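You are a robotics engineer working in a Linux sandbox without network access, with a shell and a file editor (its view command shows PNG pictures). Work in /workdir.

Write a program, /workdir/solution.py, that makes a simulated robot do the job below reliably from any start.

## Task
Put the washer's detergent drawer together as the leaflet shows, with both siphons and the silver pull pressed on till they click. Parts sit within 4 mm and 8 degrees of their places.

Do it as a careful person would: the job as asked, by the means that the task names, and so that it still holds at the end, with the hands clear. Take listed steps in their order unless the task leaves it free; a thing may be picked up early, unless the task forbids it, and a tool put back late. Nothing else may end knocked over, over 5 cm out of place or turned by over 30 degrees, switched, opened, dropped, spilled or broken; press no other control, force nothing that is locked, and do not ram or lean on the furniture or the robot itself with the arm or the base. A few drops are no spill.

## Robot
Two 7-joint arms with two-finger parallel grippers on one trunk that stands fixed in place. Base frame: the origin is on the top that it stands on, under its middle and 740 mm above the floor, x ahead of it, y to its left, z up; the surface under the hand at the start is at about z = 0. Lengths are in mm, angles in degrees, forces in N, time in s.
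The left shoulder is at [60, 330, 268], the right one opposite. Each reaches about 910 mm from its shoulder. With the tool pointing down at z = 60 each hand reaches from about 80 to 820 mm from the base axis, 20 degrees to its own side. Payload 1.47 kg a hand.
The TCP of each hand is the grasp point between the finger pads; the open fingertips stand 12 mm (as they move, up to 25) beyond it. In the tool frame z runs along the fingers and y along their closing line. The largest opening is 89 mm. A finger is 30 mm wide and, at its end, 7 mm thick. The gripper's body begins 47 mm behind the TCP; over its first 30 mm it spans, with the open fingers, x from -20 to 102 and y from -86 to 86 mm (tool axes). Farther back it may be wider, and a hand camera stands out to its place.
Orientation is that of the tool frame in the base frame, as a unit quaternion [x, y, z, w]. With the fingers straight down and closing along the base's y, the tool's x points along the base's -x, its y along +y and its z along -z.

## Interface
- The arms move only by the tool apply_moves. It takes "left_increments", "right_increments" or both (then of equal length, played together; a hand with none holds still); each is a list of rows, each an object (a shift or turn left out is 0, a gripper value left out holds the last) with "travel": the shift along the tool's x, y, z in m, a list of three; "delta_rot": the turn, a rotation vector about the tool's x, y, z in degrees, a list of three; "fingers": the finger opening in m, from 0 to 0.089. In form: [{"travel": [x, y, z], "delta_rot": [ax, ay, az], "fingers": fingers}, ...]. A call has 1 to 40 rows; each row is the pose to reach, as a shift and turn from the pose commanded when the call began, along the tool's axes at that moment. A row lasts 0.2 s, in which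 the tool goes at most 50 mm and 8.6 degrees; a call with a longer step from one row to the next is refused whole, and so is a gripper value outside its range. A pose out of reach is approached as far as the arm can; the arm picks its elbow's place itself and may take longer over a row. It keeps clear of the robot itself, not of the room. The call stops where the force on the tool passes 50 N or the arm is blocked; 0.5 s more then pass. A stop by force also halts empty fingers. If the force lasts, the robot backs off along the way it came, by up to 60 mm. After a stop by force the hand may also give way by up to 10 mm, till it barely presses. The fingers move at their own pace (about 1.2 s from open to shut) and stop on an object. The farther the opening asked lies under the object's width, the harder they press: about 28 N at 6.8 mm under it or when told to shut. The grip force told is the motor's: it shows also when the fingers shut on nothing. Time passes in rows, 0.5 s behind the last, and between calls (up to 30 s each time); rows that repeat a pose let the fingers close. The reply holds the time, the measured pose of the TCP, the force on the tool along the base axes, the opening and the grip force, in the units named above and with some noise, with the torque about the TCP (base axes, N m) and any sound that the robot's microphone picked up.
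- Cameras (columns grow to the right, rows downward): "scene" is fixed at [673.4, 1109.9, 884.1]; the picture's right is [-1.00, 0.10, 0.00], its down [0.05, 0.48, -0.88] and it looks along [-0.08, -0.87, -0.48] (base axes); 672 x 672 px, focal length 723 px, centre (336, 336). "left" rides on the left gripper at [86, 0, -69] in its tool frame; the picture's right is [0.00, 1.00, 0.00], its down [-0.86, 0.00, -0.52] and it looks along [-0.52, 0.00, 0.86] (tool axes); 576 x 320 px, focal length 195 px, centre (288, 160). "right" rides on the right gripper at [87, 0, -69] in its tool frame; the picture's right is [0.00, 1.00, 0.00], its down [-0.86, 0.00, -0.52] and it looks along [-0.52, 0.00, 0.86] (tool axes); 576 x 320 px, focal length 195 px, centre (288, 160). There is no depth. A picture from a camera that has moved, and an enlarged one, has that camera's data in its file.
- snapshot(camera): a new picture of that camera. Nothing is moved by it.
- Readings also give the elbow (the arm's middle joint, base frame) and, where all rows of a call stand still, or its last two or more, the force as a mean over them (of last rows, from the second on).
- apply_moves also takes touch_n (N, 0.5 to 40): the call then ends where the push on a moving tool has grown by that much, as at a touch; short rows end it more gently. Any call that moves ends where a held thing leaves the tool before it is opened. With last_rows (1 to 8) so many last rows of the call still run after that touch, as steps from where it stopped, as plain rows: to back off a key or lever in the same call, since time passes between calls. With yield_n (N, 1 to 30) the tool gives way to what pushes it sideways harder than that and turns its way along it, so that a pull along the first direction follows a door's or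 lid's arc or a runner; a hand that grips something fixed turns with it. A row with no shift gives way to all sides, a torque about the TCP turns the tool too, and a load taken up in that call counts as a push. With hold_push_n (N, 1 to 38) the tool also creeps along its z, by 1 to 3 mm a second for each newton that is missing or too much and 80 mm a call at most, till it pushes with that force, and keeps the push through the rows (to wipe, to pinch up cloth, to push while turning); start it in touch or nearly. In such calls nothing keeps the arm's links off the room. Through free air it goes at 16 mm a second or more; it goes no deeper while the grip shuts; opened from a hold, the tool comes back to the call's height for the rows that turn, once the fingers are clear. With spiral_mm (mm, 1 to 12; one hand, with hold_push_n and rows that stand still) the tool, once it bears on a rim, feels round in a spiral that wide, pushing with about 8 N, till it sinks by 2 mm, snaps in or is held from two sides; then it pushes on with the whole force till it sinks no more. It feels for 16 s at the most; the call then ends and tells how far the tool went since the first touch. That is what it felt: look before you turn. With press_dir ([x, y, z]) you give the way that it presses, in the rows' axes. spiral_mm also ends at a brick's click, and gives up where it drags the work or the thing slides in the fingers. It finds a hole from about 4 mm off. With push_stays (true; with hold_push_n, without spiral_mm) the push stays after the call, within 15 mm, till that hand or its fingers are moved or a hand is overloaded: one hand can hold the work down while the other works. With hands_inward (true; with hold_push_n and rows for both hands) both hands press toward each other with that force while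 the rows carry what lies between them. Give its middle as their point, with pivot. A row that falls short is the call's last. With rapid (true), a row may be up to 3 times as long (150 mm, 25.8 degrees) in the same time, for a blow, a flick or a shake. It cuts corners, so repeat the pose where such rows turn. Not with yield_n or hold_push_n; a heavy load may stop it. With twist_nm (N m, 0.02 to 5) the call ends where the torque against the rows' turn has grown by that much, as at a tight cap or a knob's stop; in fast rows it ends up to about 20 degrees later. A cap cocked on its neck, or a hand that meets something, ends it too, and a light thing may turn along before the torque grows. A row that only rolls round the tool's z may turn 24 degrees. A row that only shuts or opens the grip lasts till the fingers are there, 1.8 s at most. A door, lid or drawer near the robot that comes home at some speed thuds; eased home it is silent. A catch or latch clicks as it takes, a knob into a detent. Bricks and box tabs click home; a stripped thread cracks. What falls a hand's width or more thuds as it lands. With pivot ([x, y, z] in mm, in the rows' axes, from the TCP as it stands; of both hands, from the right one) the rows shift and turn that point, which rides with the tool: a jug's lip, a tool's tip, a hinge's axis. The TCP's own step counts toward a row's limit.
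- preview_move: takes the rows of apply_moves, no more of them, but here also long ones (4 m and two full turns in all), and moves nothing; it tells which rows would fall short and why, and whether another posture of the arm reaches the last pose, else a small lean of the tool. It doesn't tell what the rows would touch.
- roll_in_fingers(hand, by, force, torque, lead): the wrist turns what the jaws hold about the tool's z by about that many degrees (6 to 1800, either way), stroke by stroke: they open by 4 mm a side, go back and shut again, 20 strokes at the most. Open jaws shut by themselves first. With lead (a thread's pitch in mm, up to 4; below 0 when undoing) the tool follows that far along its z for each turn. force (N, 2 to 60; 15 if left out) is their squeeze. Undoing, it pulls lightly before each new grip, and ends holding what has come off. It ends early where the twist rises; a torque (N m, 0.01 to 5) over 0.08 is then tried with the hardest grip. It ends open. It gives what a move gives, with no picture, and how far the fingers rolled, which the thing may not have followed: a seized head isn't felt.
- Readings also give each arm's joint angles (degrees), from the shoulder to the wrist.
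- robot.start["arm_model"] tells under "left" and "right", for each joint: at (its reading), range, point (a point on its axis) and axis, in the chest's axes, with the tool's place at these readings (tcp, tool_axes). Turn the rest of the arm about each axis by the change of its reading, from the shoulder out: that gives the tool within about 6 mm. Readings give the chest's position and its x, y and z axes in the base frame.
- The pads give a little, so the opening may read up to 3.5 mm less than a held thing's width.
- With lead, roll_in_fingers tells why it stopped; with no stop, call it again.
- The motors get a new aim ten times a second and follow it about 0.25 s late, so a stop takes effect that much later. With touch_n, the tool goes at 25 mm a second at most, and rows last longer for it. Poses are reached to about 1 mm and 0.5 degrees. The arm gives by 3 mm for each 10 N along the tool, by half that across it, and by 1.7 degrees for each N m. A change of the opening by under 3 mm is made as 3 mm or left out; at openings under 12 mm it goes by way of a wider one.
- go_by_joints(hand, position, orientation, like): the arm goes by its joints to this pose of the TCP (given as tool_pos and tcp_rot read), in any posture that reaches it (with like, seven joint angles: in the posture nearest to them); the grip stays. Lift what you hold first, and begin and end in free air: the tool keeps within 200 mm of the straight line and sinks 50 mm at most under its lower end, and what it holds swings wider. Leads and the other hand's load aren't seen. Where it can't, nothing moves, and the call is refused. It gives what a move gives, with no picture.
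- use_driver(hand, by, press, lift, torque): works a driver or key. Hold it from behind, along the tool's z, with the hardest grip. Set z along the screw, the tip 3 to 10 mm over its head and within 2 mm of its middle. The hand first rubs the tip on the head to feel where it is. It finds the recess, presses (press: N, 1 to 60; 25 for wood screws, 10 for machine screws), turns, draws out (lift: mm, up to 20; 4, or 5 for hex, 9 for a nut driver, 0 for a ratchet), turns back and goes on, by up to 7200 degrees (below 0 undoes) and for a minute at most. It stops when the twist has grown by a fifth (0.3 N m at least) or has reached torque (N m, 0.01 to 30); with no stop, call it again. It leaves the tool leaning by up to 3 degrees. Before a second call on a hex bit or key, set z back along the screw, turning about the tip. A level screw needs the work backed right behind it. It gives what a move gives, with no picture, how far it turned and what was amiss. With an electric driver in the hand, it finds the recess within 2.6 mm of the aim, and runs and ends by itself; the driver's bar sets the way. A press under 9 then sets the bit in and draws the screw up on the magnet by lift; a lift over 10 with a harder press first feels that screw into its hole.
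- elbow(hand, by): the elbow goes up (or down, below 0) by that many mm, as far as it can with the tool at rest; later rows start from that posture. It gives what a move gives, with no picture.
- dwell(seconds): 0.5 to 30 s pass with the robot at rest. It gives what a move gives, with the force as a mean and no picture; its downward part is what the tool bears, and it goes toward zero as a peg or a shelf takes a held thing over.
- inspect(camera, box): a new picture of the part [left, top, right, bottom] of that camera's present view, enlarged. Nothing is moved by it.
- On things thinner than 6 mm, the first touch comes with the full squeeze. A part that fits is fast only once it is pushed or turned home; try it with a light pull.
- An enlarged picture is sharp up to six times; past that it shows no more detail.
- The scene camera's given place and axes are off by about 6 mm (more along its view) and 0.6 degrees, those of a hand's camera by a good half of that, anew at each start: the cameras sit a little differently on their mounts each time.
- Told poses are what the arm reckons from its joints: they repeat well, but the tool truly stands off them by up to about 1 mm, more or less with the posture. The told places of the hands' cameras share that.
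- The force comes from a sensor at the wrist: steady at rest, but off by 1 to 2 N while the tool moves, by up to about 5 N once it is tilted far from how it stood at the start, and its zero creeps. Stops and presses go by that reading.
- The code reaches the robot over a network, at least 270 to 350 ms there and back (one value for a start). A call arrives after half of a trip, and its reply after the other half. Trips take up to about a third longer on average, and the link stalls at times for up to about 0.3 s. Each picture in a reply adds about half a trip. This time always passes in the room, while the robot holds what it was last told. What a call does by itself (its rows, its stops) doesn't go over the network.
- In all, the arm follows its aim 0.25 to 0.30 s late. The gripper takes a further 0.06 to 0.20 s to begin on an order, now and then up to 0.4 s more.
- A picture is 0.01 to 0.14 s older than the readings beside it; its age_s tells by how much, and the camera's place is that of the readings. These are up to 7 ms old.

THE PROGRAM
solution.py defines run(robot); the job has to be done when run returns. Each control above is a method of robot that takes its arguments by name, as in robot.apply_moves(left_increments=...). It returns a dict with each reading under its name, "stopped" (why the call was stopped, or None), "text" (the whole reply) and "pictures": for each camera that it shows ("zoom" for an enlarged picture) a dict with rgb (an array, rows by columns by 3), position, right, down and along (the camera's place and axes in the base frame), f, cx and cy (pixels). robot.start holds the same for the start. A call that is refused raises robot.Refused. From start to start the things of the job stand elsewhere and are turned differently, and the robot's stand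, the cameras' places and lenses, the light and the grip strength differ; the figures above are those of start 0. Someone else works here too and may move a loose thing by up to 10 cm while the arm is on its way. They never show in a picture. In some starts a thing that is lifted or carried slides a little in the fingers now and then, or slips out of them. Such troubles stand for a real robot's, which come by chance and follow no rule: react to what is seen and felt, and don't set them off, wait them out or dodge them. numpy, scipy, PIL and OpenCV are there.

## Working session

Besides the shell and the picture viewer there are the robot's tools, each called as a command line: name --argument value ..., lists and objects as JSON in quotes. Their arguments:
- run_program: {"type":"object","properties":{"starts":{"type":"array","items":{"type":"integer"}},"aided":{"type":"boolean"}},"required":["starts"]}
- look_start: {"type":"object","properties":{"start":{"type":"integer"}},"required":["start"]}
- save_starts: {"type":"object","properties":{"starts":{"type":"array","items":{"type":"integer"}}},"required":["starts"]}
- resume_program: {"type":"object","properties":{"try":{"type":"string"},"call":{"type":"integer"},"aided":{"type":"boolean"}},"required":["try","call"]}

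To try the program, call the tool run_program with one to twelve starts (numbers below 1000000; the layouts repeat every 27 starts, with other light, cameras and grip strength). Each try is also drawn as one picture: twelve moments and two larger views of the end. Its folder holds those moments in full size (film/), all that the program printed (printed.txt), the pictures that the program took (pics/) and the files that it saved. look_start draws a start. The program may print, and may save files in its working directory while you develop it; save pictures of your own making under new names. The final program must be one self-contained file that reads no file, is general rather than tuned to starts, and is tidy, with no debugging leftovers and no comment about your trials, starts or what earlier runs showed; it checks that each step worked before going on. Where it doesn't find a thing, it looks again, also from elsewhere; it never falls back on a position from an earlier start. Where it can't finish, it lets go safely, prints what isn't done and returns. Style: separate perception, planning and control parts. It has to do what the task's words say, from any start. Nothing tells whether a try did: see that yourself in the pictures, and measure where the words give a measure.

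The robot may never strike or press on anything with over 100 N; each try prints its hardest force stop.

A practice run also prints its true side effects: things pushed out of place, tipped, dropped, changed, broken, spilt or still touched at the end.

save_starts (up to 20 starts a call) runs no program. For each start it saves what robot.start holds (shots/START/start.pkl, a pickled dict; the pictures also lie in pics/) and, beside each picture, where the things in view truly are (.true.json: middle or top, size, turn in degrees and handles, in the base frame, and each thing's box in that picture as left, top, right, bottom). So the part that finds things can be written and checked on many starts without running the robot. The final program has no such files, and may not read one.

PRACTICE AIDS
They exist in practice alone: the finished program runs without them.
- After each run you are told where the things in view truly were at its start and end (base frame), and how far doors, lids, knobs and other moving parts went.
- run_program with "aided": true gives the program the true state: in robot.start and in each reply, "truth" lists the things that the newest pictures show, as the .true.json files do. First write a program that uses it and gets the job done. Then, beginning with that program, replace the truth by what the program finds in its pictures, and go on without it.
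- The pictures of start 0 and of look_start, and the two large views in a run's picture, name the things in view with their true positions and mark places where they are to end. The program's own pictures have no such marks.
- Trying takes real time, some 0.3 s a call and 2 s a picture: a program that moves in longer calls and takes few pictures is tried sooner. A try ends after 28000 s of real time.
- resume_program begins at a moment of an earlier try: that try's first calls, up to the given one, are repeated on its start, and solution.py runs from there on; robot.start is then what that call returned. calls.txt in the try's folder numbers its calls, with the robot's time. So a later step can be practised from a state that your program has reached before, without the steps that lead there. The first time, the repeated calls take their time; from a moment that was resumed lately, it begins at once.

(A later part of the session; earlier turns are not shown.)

View /workdir/pics/m.png

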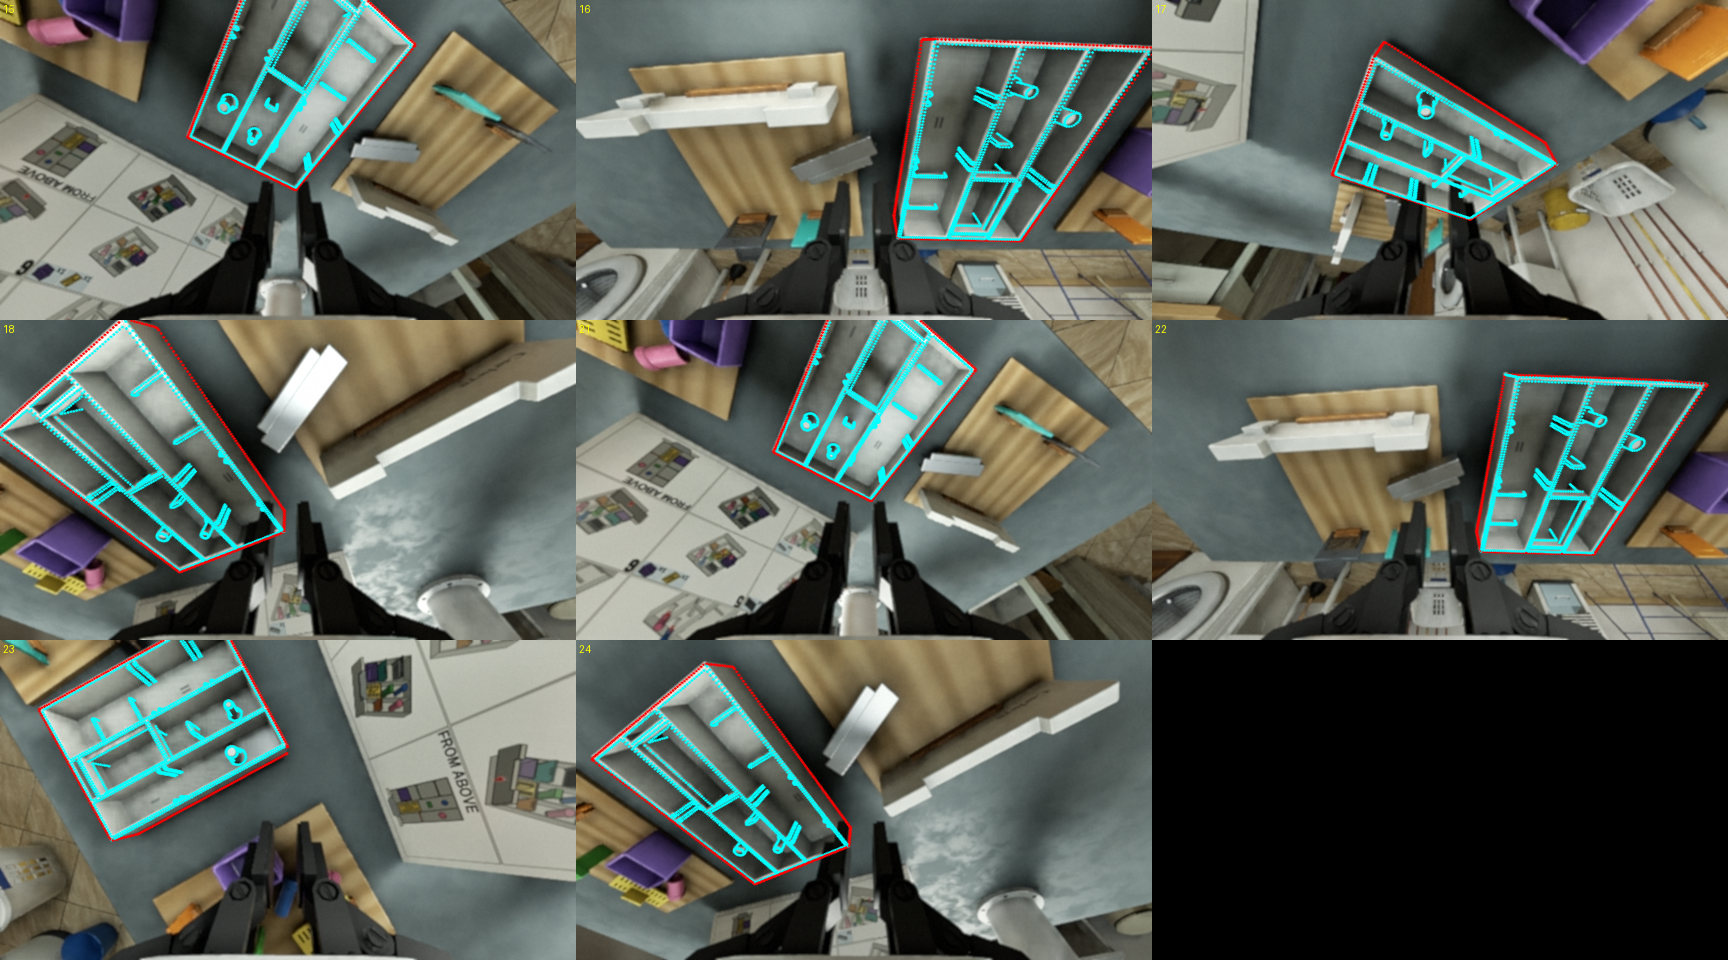

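```bash
cd /workdir && ls && wc -l src/*.py && cat build.py
```

```text
base.py
build.py
cadfit.py
cal13.pkl
cal8.pkl
cal8b.pkl
cal9.pkl
collect_tail.py
dev.py
dev_tail.py
e1.py
e2.py
e3.py
e4.py
e5.py
e6.py
e7.py
e8.py
ed.py
mont.py
o1.txt
o2.txt
odd.sh
off.py
pics
poses13_0.pkl
poses13_17.pkl
poses13_2.pkl
poses13_20.pkl
runs
shots
show.sh
solution.py
src
src_ctx3
src_ctx4
src_ctx5
start0
t1.py
t10.py
t11.py
t12.py
t13.py
t14.py
t15.py
t16.py
t17.py
t18.py
t19.py
t2.py
t20.py
t21.py
t22.py
t23.py
t24.py
t24b.py
t25.py
t26.py
t27.py
t28.py
t29.py
t3.py
t30.py
t31.py
t32.py
t33.py
t4.py
t5.py
t6.py
t7.py
t8.py
t9.py
tab.py
tr.py
v1.py
   208 src/geom.py
   243 src/grasp.py
   196 src/hand.py
   265 src/job.py
    87 src/kin.py
   188 src/look.py
   245 src/parts.py
   154 src/room.py
    62 src/scene.py
   443 src/vision.py
  2091 total
"""build.py final | dev [stop_at] [state.pkl]"""
import os,sys,base64,re,zlib
src=''.join(open(f'/workdir/src/{f}.py').read() for f in 'geom parts vision scene kin room grasp hand look job'.split())
if sys.argv[1]=='final':
    src=''.join(l for l in src.splitlines(True) if not l.rstrip().endswith('# dev')).replace(' as e:',':')
else:
    stop=sys.argv[2] if len(sys.argv)>2 and sys.argv[2]!='-' else ''
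    res=base64.b64encode(zlib.compress(open(sys.argv[3],'rb').read())).decode() if len(sys.argv)>3 else ''
    src+=open('/workdir/dev_tail.py').read().replace("pickle.loads(__import__('base64').b64decode(RESUME))","pickle.loads(__import__('zlib').decompress(__import__('base64').b64decode(RESUME)))")+f'STOP_AT={stop!r}\nRESUME={res!r}\nDROPS={os.environ.get("DROPS","")!r}\nSEED={os.environ.get("SEED",0)}\n'
    if os.environ.get('DROPS'): src=src.replace('for _ in range(16):','for _ in range(9):').replace('        for _ in range(3):\n            for part in parts','        for _ in range(1):\n            for part in parts')
compile(src,'solution.py','exec'); open('/workdir/solution.py','w').write(src); print(len(src.splitlines()),'lines')
```

```bash
cd /workdir && cat src/geom.py src/parts.py
```

```text
"""Assembles the washer's detergent drawer. Lengths are in mm, angles in degrees, poses are 4 x 4 matrices."""
import collections
import contextlib
import functools
import itertools
from dataclasses import dataclass, field, replace

import cv2
import numpy as np
from scipy.spatial.transform import Rotation

cv2.setNumThreads(1)

# ======================================================================================================================
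# Geometry
# ======================================================================================================================
X, Y, Z = np.eye(3)


def unit(v):
    v = np.asarray(v, float)
    return v / np.maximum(np.linalg.norm(v, axis=-1, keepdims=True), 1e-12)


def cross(a, b):
    return a[..., [1, 2, 0]] * b[..., [2, 0, 1]] - a[..., [2, 0, 1]] * b[..., [1, 2, 0]]


def turn(axis, by=1.0):
    """Rotation matrix of the rotation vector axis * by."""
    return Rotation.from_rotvec(np.asarray(axis, float) * by, degrees=True).as_matrix()


def rotvec(rot):
    return Rotation.from_matrix(rot).as_rotvec(degrees=True)


def pose(position=(0, 0, 0), rot=None):
    out = np.eye(4)
    out[:3, 3] = position
    if rot is not None:
        out[:3, :3] = rot
    return out


def inverse(t):
    return pose(-t[:3, :3].T @ t[:3, 3], t[:3, :3].T)


def apply(t, points):
    return np.asarray(points, float) @ t[:3, :3].T + t[:3, 3]


def shifted(t, by):
    return pose(t[:3, 3] + by, t[:3, :3])


def nudged(t, twist):
    """The pose shifted by twist[:3] and turned about its own origin by twist[3:], both in the outer frame."""
    return pose(t[:3, 3] + twist[:3], turn(twist[3:]) @ t[:3, :3])


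def twist_between(a, b):
    return np.r_[b[:3, 3] - a[:3, 3], rotvec(b[:3, :3] @ a[:3, :3].T)]


def gap(a, b):
    """Distance and angle between two poses."""
    twist = twist_between(a, b)
    return np.linalg.norm(twist[:3]), np.linalg.norm(twist[3:])


def yaw_of(t):
    return np.degrees(np.arctan2(t[1, 0], t[0, 0]))


def angle(a, b):
    return np.degrees(np.arccos(np.clip(np.dot(a, b), -1, 1)))


class Box:
    """A block given by its extents, optionally placed by a pose; `bevel` rounds its edges (along x, y and z)."""

    def __init__(self, xs, ys, zs, bevel=0.3, at=None):
        limits = np.sort(np.array([xs, ys, zs], float), axis=1)
        self.half = (limits[:, 1] - limits[:, 0]) / 2
        self.frame = (np.eye(4) if at is None else at) @ pose(limits.mean(axis=1))
        self.bevel = np.broadcast_to(bevel, 3)

    def planes(self):
        normals = np.vstack([self.frame[:3, :3].T, -self.frame[:3, :3].T])
        return normals, normals @ self.frame[:3, 3] + np.tile(self.half, 2)

    def distance(self, points):
        over = np.abs(apply(inverse(self.frame), points)) - self.half
        return np.linalg.norm(np.maximum(over, 0), axis=-1) + np.minimum(over.max(axis=-1), 0)

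    def skin(self, step):
        axes = [np.linspace(-h, h, int(np.ceil(2 * h / step)) + 1) for h in self.half]
        grid = np.stack(np.meshgrid(*axes), -1).reshape(-1, 3)
        return apply(self.frame, grid[(np.abs(grid) >= self.half - 1e-6).any(axis=1)])

    def edges(self, step):
        """Rows of: centre of the rounding, tangent, both faces' normals, radius, limb side (0 for a true edge)."""
        rows, axes = [], self.frame[:3, :3].T
        for k, (a, b) in itertools.product(range(3), itertools.product((-1, 1), repeat=2)):
            i, j, r = (k + 1) % 3, (k + 2) % 3, self.bevel[k]
            length = max(self.half[k] - max(self.bevel[i], self.bevel[j]), 0)
            count = max(int(2 * length / step + 0.6), 2 if length > 0.8 else 0)
            for s in ((np.arange(count) + 0.5) / max(count, 1) * 2 - 1) * length:
                centre = s * axes[k] + a * (self.half[i] - r) * axes[i] + b * (self.half[j] - r) * axes[j]
                rows.append(np.r_[self.frame[:3, 3] + centre, axes[k], a * axes[i], b * axes[j], r, 0])
        return rows


class Rod:
    """An upright cylinder."""

    def __init__(self, x, y, radius, zs, bevel=0.3):
        self.centre = np.array([x, y, np.mean(zs)])
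        self.radius, self.half, self.bevel = radius, abs(zs[1] - zs[0]) / 2, bevel

    @staticmethod
    def _ring(count):
        angles = np.arange(count) * 2 * np.pi / count
        return np.c_[np.cos(angles), np.sin(angles), 0 * angles]

    def planes(self):
        normals = np.vstack([self._ring(12), Z, -Z])
        return normals, normals @ self.centre + np.r_[np.full(12, 0.965 * self.radius), self.half, self.half]

    def distance(self, points):
        d = points - self.centre
        over = np.stack([np.hypot(d[..., 0], d[..., 1]) - self.radius, np.abs(d[..., 2]) - self.half], -1)
        return np.linalg.norm(np.maximum(over, 0), axis=-1) + np.minimum(over.max(axis=-1), 0)

    def skin(self, step):
        ring = self._ring(max(8, int(2 * np.pi * self.radius / step))) * self.radius
        heights = np.linspace(-self.half, self.half, int(np.ceil(2 * self.half / step)) + 1)
        return self.centre + np.vstack([ring + h * Z for h in heights] + [self.half * Z, -self.half * Z])

    def edges(self, step):
        rows, r = [], self.bevel
        for out, end in itertools.product(self._ring(2 * int(np.pi * self.radius / step + 3.77)), (-1, 1)):
            centre = self.centre + (self.radius - r) * out + end * (self.half - r) * Z
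            rows.append(np.r_[centre, cross(Z, out), out, end * Z, r, 0])
        count = int(2 * self.half / step + 0.77)
        for s, side in itertools.product(((np.arange(count) + 0.5) / count * 2 - 1) * (self.half - r), (-1, 1)):
            rows.append(np.r_[self.centre + s * Z, Z, X, Y, self.radius, side])
        return rows


class Shape:
    """A union of convex solids; of a pale one, the faces that look up are brighter than what shows beside them."""

    def __init__(self, solids, step=3.0, pale=False):
        self.solids, self.step, self.pale = solids, step, pale
        planes = [s.planes() for s in solids]
        self.normals = np.vstack([n for n, _ in planes]).astype(np.float32)
        self.offsets = np.concatenate([d for _, d in planes]).astype(np.float32)
        self.first_plane = np.cumsum([0] + [len(d) for _, d in planes[:-1]])
        self.skin = np.vstack([s.skin(6.0) for s in solids])
        self.low, self.high = self.skin.min(axis=0), self.skin.max(axis=0)
        self.middle = (self.low + self.high) / 2
        self.radius = np.linalg.norm(self.skin - self.middle, axis=1).max()
        self._edges = None

    def distance(self, points):
        return np.min([s.distance(points) for s in self.solids], axis=0)

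    @property
    def edges(self):
        """Samples of the convex edges and round limbs that lie on the union's surface."""
        if self._edges is None:
            rows = np.array([row for s in self.solids for row in s.edges(self.step)])
            centre, n1, n2, r, limb = rows[:, :3], rows[:, 6:9], rows[:, 9:12], rows[:, 12:13], rows[:, 13] != 0
            corner = centre + r * (n1 + n2)
            beside = [corner + 0.1 * (a * n1 + b * n2) for a, b in ((1, 1), (1, -1), (-1, 1))]
            free = np.all([self.distance(p) > 0 for p in beside], axis=0)
            self._edges = rows[np.where(limb, self.distance(centre + (r + 0.1) * X) > 0, free)]
        return self._edges

    def pierced(self, eye, points, beyond=False):
        """Whether the lines of sight from eye to the points (or on past them) pass through the shape."""
        room = self.offsets - self.normals @ eye.astype(np.float32)
        rate = (points - eye).astype(np.float32) @ self.normals.T
        with np.errstate(divide="ignore", invalid="ignore"):
            at = room / rate
        enter = np.maximum.reduceat(np.where(rate < 0, at, 0), self.first_plane, axis=1)
        leave = np.minimum.reduceat(np.where(rate >= 0, at, np.inf), self.first_plane, axis=1)
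        return (np.maximum(enter, 0) < np.minimum(leave, np.inf if beyond else 1)).any(axis=1)

    def visible_edges(self, eye):
        """Points, tangents and outward directions of the edges seen from eye, and which of them are outline."""
        e = self.edges
        centre, tangent, n1, n2, r, side = e[:, :3], e[:, 3:6], e[:, 6:9], e[:, 9:12], e[:, 12:13], e[:, 13]
        sight = unit(eye - centre)
        across = unit(cross(tangent, sight))
        f1, f2, limb = (n1 * sight).sum(1), (n2 * sight).sum(1), side != 0
        across *= np.where(limb, side, np.sign((across * (n1 + n2)).sum(1)))[:, None]
        contour = limb | (f1 * f2 < 0)
        points = centre + r * np.where(contour[:, None], across, unit(n1 + n2))
        probe = np.where(limb[:, None], centre + (r + 0.2) * across, centre + (r + 0.1) * (n1 + n2))
        crease = (np.minimum(f1, f2) > 0) & (r[:, 0] < 2)
        index = np.flatnonzero((contour | crease) & (np.abs((tangent * sight).sum(1)) < 0.97))
        index = index[~self.pierced(eye, probe[index])]
        outline = contour[index] & ~self.pierced(eye, probe[index] + 0.6 * across[index], beyond=True)
        return points[index], tangent[index], across[index], outline, index


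# ======================================================================================================================
# The things of the job
# ======================================================================================================================
SIDES = (-1, 1)
BOARD_TOP = 8
TABLE_MIDDLE = np.array([450, 0])


def _both(low, high):
    return (low, high), (-low, -high)


def _tube(outer, inner, zs, bevel):
    """The four walls of a rectangular tube, given by its outer and inner half sizes."""
    return ([Box((-outer[0], outer[0]), ys, zs, bevel) for ys in _both(inner[1], outer[1])]
            + [Box(xs, (-inner[1], inner[1]), zs, bevel) for xs in _both(inner[0], outer[0])])


def _shell():
    """Its frame: x across the lanes, y from the front wall to the posts, z up from its underside."""
    solids = _tube((85, 115), (82, 112), (0, 40), 0.3) + [Box((-82, 82), (-112, 112), (0, 4))]
    solids += [Box((x, x + 3), (-112, 112), (3, 40)) for x in (-18, 35)]
    for y, walls in ((70, (-82, -22)), (2, (-82, -22)), (-25, (38, 78))):
        solids += [Box((x, x + 4), (y + s * 2.6, y + s * 5.6), (3, 38), 0.5) for x in walls for s in SIDES]
    solids += [Box((-15, 35), (y - 1.5, y + 1.5), (27, 40), 0.5) for y in (-102.8, -13.2)]
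    solids += [Box((x, x + 4), (-101.3, -14.7), (3, 33)) for x in (-15, 31)]
    solids += [Box((-70, -30), (y - 1.5, y + 1.5), (3, 12), 0.5) for y in (-85.3, -30.7)]
    for x, y, r in ((10, 78, 5), (60, 55, 7)):
        solids += [Rod(x, y, r, (8, 35), 1.5), Rod(x, y, r + 3.5, (3, 8))]
    return Shape(solids + [Box((3, 17), (23, 27), (3, 32), 0.8)], pale=True)


def _board(half_width, rails):
    """A wooden board with rails, each given as middle, half length, half thickness and top."""
    return Shape([Box((-half_width, half_width), (-130, 130), (0, BOARD_TOP))]
                 + [Box((x - a, x + a), (y - b, y + b), (BOARD_TOP, top)) for x, y, a, b, top in rails], 6.0)


def _leaflet():
    sheet = Box((-210, 210), (0, 3), (0, 301), at=pose((0, -98, 4), turn(X, -30)))
    return Shape([sheet, Box((-210, 210), (-95, 96), (0, 2))], 8.0)


def _siphon(radius):
    return Shape([Rod(0, 0, radius, (0, 38), 0.2), Rod(0, 0, radius + 1.8, (38, 48), 1.2)], 2.0)


def _flap(half_width):
    return Shape([Box((-half_width, half_width), (-1.9, 1.9), (0, 53.6), 0.8)], 2.5)


def _sieve():
    frame = [Box(xs, (-1.9, 1.9), (0, 53.6), 0.6) for xs in _both(24, 31)]
    frame += [Box((-25, 25), (-1.9, 1.9), zs, 0.6) for zs in ((0, 4.5), (38, 53.6))]
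    return Shape(frame + [Box((-25, 25), (-0.5, 0.5), (4, 39))], 2.5)


def _catch():
    return Shape(_tube((10.6, 5.75), (7.6, 2.75), (0, 36), 0.3) + [Box((-13, 13), (-8, 8), (36, 48), 1.4)], 2.0)


def _cup():
    return Shape(_tube((30.5, 25), (27.5, 22), (0, 48), (1, 1, 4.3)) + [Box((-27.5, 27.5), (-22, 22), (0, 3))])


def _cover():
    return Shape([Box((-24.3, 24.3), (-42.5, 42.5), (0, 4)), Box((-3, 3), (-16, 16), (4, 22), 1.0)], 2.5)


def _panel():
    """Its back face lies in y = 0, with the hooks behind it."""
    solids = [Box((-95, 95), (-14, 0), (0, 58), 1.0)]
    solids += [Box(xs, (-14, 0), (55, 70), 1.0) for xs in _both(50.2, 95)]
    for xs in _both(61, 81):
        solids += [Box(xs, (0, 7.7), (40, 45), 0.5), Box(xs, (4.2, 7.7), (20, 41), 0.5)]
    return Shape(solids, pale=True)


def _pull():
    """A channel that opens downward, with its lip toward -y."""
    legs = [Box((-49, 49), ys, (0, 12)) for ys in _both(7.8, 10.8)]
    return Shape(legs + [Box((-49, 49), (-10.8, 10.8), (10, 22), 1.5), Box((-40, 40), (-20.8, -9), (17, 22), 1.5)], 2.5)


@dataclass(eq=False)
class Pinch:
    """Two opposite faces to hold a part by: a spot midway between them, their normal and their distance."""
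    spot: tuple
    axis: np.ndarray
    width: float
    cost: float = 0.0
    depths: tuple = (2, 4, 6)  # how far the fingertips may go past the spot


@dataclass(eq=False)
class Thing:
    name: str
    shape: Shape
    colour: str
    rests: tuple = (np.eye(3),)  # the ways that it can lie, the handiest first
    twins: int = 1  # it looks the same at so many turns about its z
    pose: np.ndarray = None

    @property
    def middle(self):
        return apply(self.pose, self.shape.middle)

    def eased(self, at):
        """The rotation of a pose, eased into the nearest way that the thing can lie."""
        spins = np.linspace(0, 360, self.twins if self.twins < 3 else 120, endpoint=False)
        ups = [at[:3, :3] @ turn(Z, spin) @ rest[2] for rest in self.rests for spin in spins]
        up = max(ups, key=lambda v: v[2])
        return turn(unit(cross(up, Z)), angle(up, Z)) @ at[:3, :3]


@dataclass(eq=False)
class Part(Thing):
    pinches: list = field(default_factory=list)
    board: Thing = None  # on or near which it is laid out
    base: Thing = None  # what it is fitted to
    seat: tuple = (0, 0, 0)  # in the frame of its base
    lead_in: float = 0.0  # how far over its seat it begins to engage
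    guided: float = 12.0  # how far over its seat it can no longer miss it
    stand_off: tuple = (0, 0, 0)  # where it passes beside its seat on the way down to there
    crown: tuple = None  # where to press it, if not on the middle of its top
    clicks: bool = False
    ribbed: bool = False  # only some ribs tell its top from its bottom
    tried: list = field(default_factory=list)  # the tool poses at which it was to be taken so far
    held: bool = False
    stuck: bool = False
    clicked: bool = False
    fitted: bool = False

    def misfit(self, at=None):
        """How far it is, or would be at a pose, from its seat: aside, above, and in its turn."""
        local = inverse(self.base.pose) @ (self.pose if at is None else at)
        x, y, z = apply(local, self.shape.middle) - self.shape.middle - self.seat
        spins = [0, 180][:self.twins] if self.twins < 3 else [yaw_of(local)]
        return np.hypot(x, y), z, min(gap(local, pose(rot=turn(Z, spin)))[1] for spin in spins)

    def seated(self):
        aside, above, by = self.misfit()
        return aside < 2.5 and abs(above) < 2.8 and by < 5

    def engaged(self, at=None):
        aside, above, by = self.misfit(at)
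        return aside < 4 and -4 < above < max(self.lead_in - 2, 6) and by < 10


def drawer():
    """The shell, the things that stand around it, and the parts in the order of the leaflet."""
    up, lying, over = np.eye(3), turn(X, 90), turn(X, 180)

    def siphon(colour, radius, seat):
        pinches = [Pinch((0, 0, 42), X, 2 * radius + 3.6, 0, (3, 5, 7))]
        pinches += [Pinch((0, 0, z), X, 2 * radius, 2, (3, 5, 7)) for z in (21, 9)] + [Pinch((0, 0, 24), Z, 48, 6)]
        return Part(f"{colour} siphon", _siphon(radius), colour, (up, turn(X, 87), over), 24,
                    pinches=pinches, seat=seat, lead_in=27, guided=20, clicks=True)

    def flap(name, colour, shape, seat):
        half = shape.high[0]
        pinches = [Pinch((0, 0, 46), Y, 3.8), Pinch((0, 0, 26.8), Z, 53.6, 6, (0, 3, 6))]
        pinches += [Pinch((s * (half - 8), 0, z), Y, 3.8, 4) for s in SIDES for z in (46, 8)]
        pinches += [Pinch((0, 0, z), X, 2 * half, cost, (0, 3, 6)) for z, cost in ((45, 5), (27, 6), (9, 7))]
        return Part(name, shape, colour, (up, lying, turn(Y, 90)), 2, pinches=pinches, seat=seat, lead_in=36, ribbed=True)

    catch_pinches = [Pinch((x, 0, 42), Y, 16, abs(x) / 4) for x in (0, -8, 8)]
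    catch_pinches += [Pinch((0, y, 42), X, 26, 1 + abs(y) / 2) for y in (0, -4, 4)]
    catch_pinches += [Pinch((0, 0, z), axis, width, 5) for z in (20, 8) for axis, width in ((X, 21.2), (Y, 11.5))]
    catch_pinches += [Pinch((x, 0, 24), Z, 48, 7) for x in (0, -6, 6)]
    cup_pinches = [Pinch((0, 0, 40), Y, 50), Pinch((0, 0, 40), X, 61, 1), Pinch((0, 0, 10), Y, 50, 6)]
    cup_pinches += [Pinch((0, s * 23.5, 41), Y, 3, 3) for s in SIDES] + [Pinch((s * 29, 0, 41), X, 3, 4) for s in SIDES]
    panel_pinches = [Pinch((x, -7, 50), Y, 14, abs(x) / 12) for x in (0, -25, 25)]
    panel_pinches += [Pinch((s * 72.6, -7, 64), X, 44.8, 7, (-4, -2, 0, 3)) for s in SIDES]
    panel_pinches += [Pinch((0, -7, 29), Z, 58, 6)] + [Pinch((s * 80, -7, 35), Z, 70, 8) for s in SIDES]
    pull_pinches = [Pinch((0, -5, 19.5), Y, 31.6, 0, (6, 9, 12)), Pinch((0, -17.5, 19.5), X, 80, 4, (1, 2.5, 4)),
                    Pinch((0, -6, 11), Z, 22, 1)]
    parts = [
        siphon("pink", 10.8, (60, 55, 8)),
        siphon("blue", 8.8, (10, 78, 8)),
        Part("release catch", _catch(), "green", (up, turn(X, 87), turn(Y, 86), over), 2, seat=(10, 25, 4), lead_in=28,
             pinches=catch_pinches),
        flap("orange flap", "orange", _flap(21), (60, -25, 4)),
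        flap("teal flap", "teal", _flap(31), (-50, 2, 4)),
        flap("dark sieve", "dark", _sieve(), (-50, 70, 4)),
        Part("slotted cover", _cover(), "yellow", (up, turn(Y, 25), turn(Y, 138)), 2, seat=(10, -58, 33),
             lead_in=7, guided=3,
             pinches=[Pinch((0, 0, 16), X, 6), Pinch((0, 0, 13), Y, 32, 4), Pinch((0, 0, 2), X, 48.6, 8),
                      *(Pinch((x, 0, 2), Y, 85, 9) for x in (0, -15, 15))]),
        Part("gel cup", _cup(), "purple", (up, lying, turn(Y, 90), over), 2, seat=(-50, -58, 4), lead_in=36,
             pinches=cup_pinches),
        Part("front panel", _panel(), "white", (up, lying, turn(X, -90)), seat=(0, -114.9, 1), lead_in=20, stand_off=(0, -3.5, 0),
             crown=(0, -7, 58), pinches=panel_pinches),
        Part("silver pull", _pull(), "silver", (up, turn(X, -90), turn(X, 55), over), seat=(0, -7, 48), lead_in=22,
             guided=6, pinches=pull_pinches, clicks=True)]
    insert_rails = [(-50, -85 + s * 4.5, 15, 2, 22) for s in SIDES] + [(50, y, 25, 3, 16) for y in (50, 100)]
    panel_rails = [(x, -75 + s * 4.5, 20, 2, 22) for x in (-50, 50) for s in SIDES]
    panel_rails += [(0, y, 50, 2.5, 22) for y in (85, 105)]
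    around = [Thing("leaflet", _leaflet(), "white"), Thing("insert board", _board(100, insert_rails), "wood"),
              Thing("panel board", _board(105, panel_rails), "wood")]
    shell = Thing("shell", _shell(), "white")
    for part in parts:
        part.board = around[2 if part.colour in ("teal", "dark", "white", "silver") else 1]
        part.base = parts[-2] if part is parts[-1] else shell
    return shell, around, parts


CAMERA = pose((86, 0, -69), np.c_[Y, (-0.857, 0, -0.516), (-0.516, 0, 0.857)])
FULL_OPENING = 89.0
NARROW = 14  # the opening at which the fingers hide least


def fingertip(width):
    """How far the fingertips stand beyond the tool point at this opening."""
    return 24.6 - 55 + np.sqrt(55 ** 2 - (width / 2 - 9.5) ** 2)


def finger_solids(width):
    half, tip, solids = width / 2, fingertip(width), []
    for x, y0, y1, z0, z1 in ((15, 0, 7, 0, 39), (7.5, 6, 12, 9, 40), (13, 2, 17, 39, 54), (13, -4, 45, 54, 82)):
        solids += [Box((-x, x), ys, (tip - z1, tip - z0)) for ys in _both(half + y0, half + y1)]
    return solids


def finger_links(width):
    """What else of the gripper shows in its own camera."""
    half, tip = width / 2, fingertip(width)
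    links = [Box((-11, 11), ys, (max(tip - 70, -50), tip - 45)) for ys in _both(half - 4, half + 36)]
    return links + [Box((10, 31), (-55, 55), (-50, -45))]


@functools.cache
def gripper_shape(width):
    return Shape(finger_solids(width)[:6] + finger_links(width))


@functools.cache
def hand_skin(width, tips_only=False):
    """Points on the gripper, its camera and the wrist, in the tool frame."""
    tips = [s.skin(4.0) for s in finger_solids(width)[:4]]
    body = [Box((-23, 31), (-55, 55), (-150, -45)), Box((-62, -23), (-21, 21), (-129, -76)),
            Box((69, 116), (-19, 19), (-104, -60)), Box((31, 90), (-15, 15), (-128, -84)), Rod(0, 0, 48, (-260, -140))]
    return np.vstack(tips if tips_only else tips + [s.skin(10.0) for s in finger_solids(width)[4:] + body])
```

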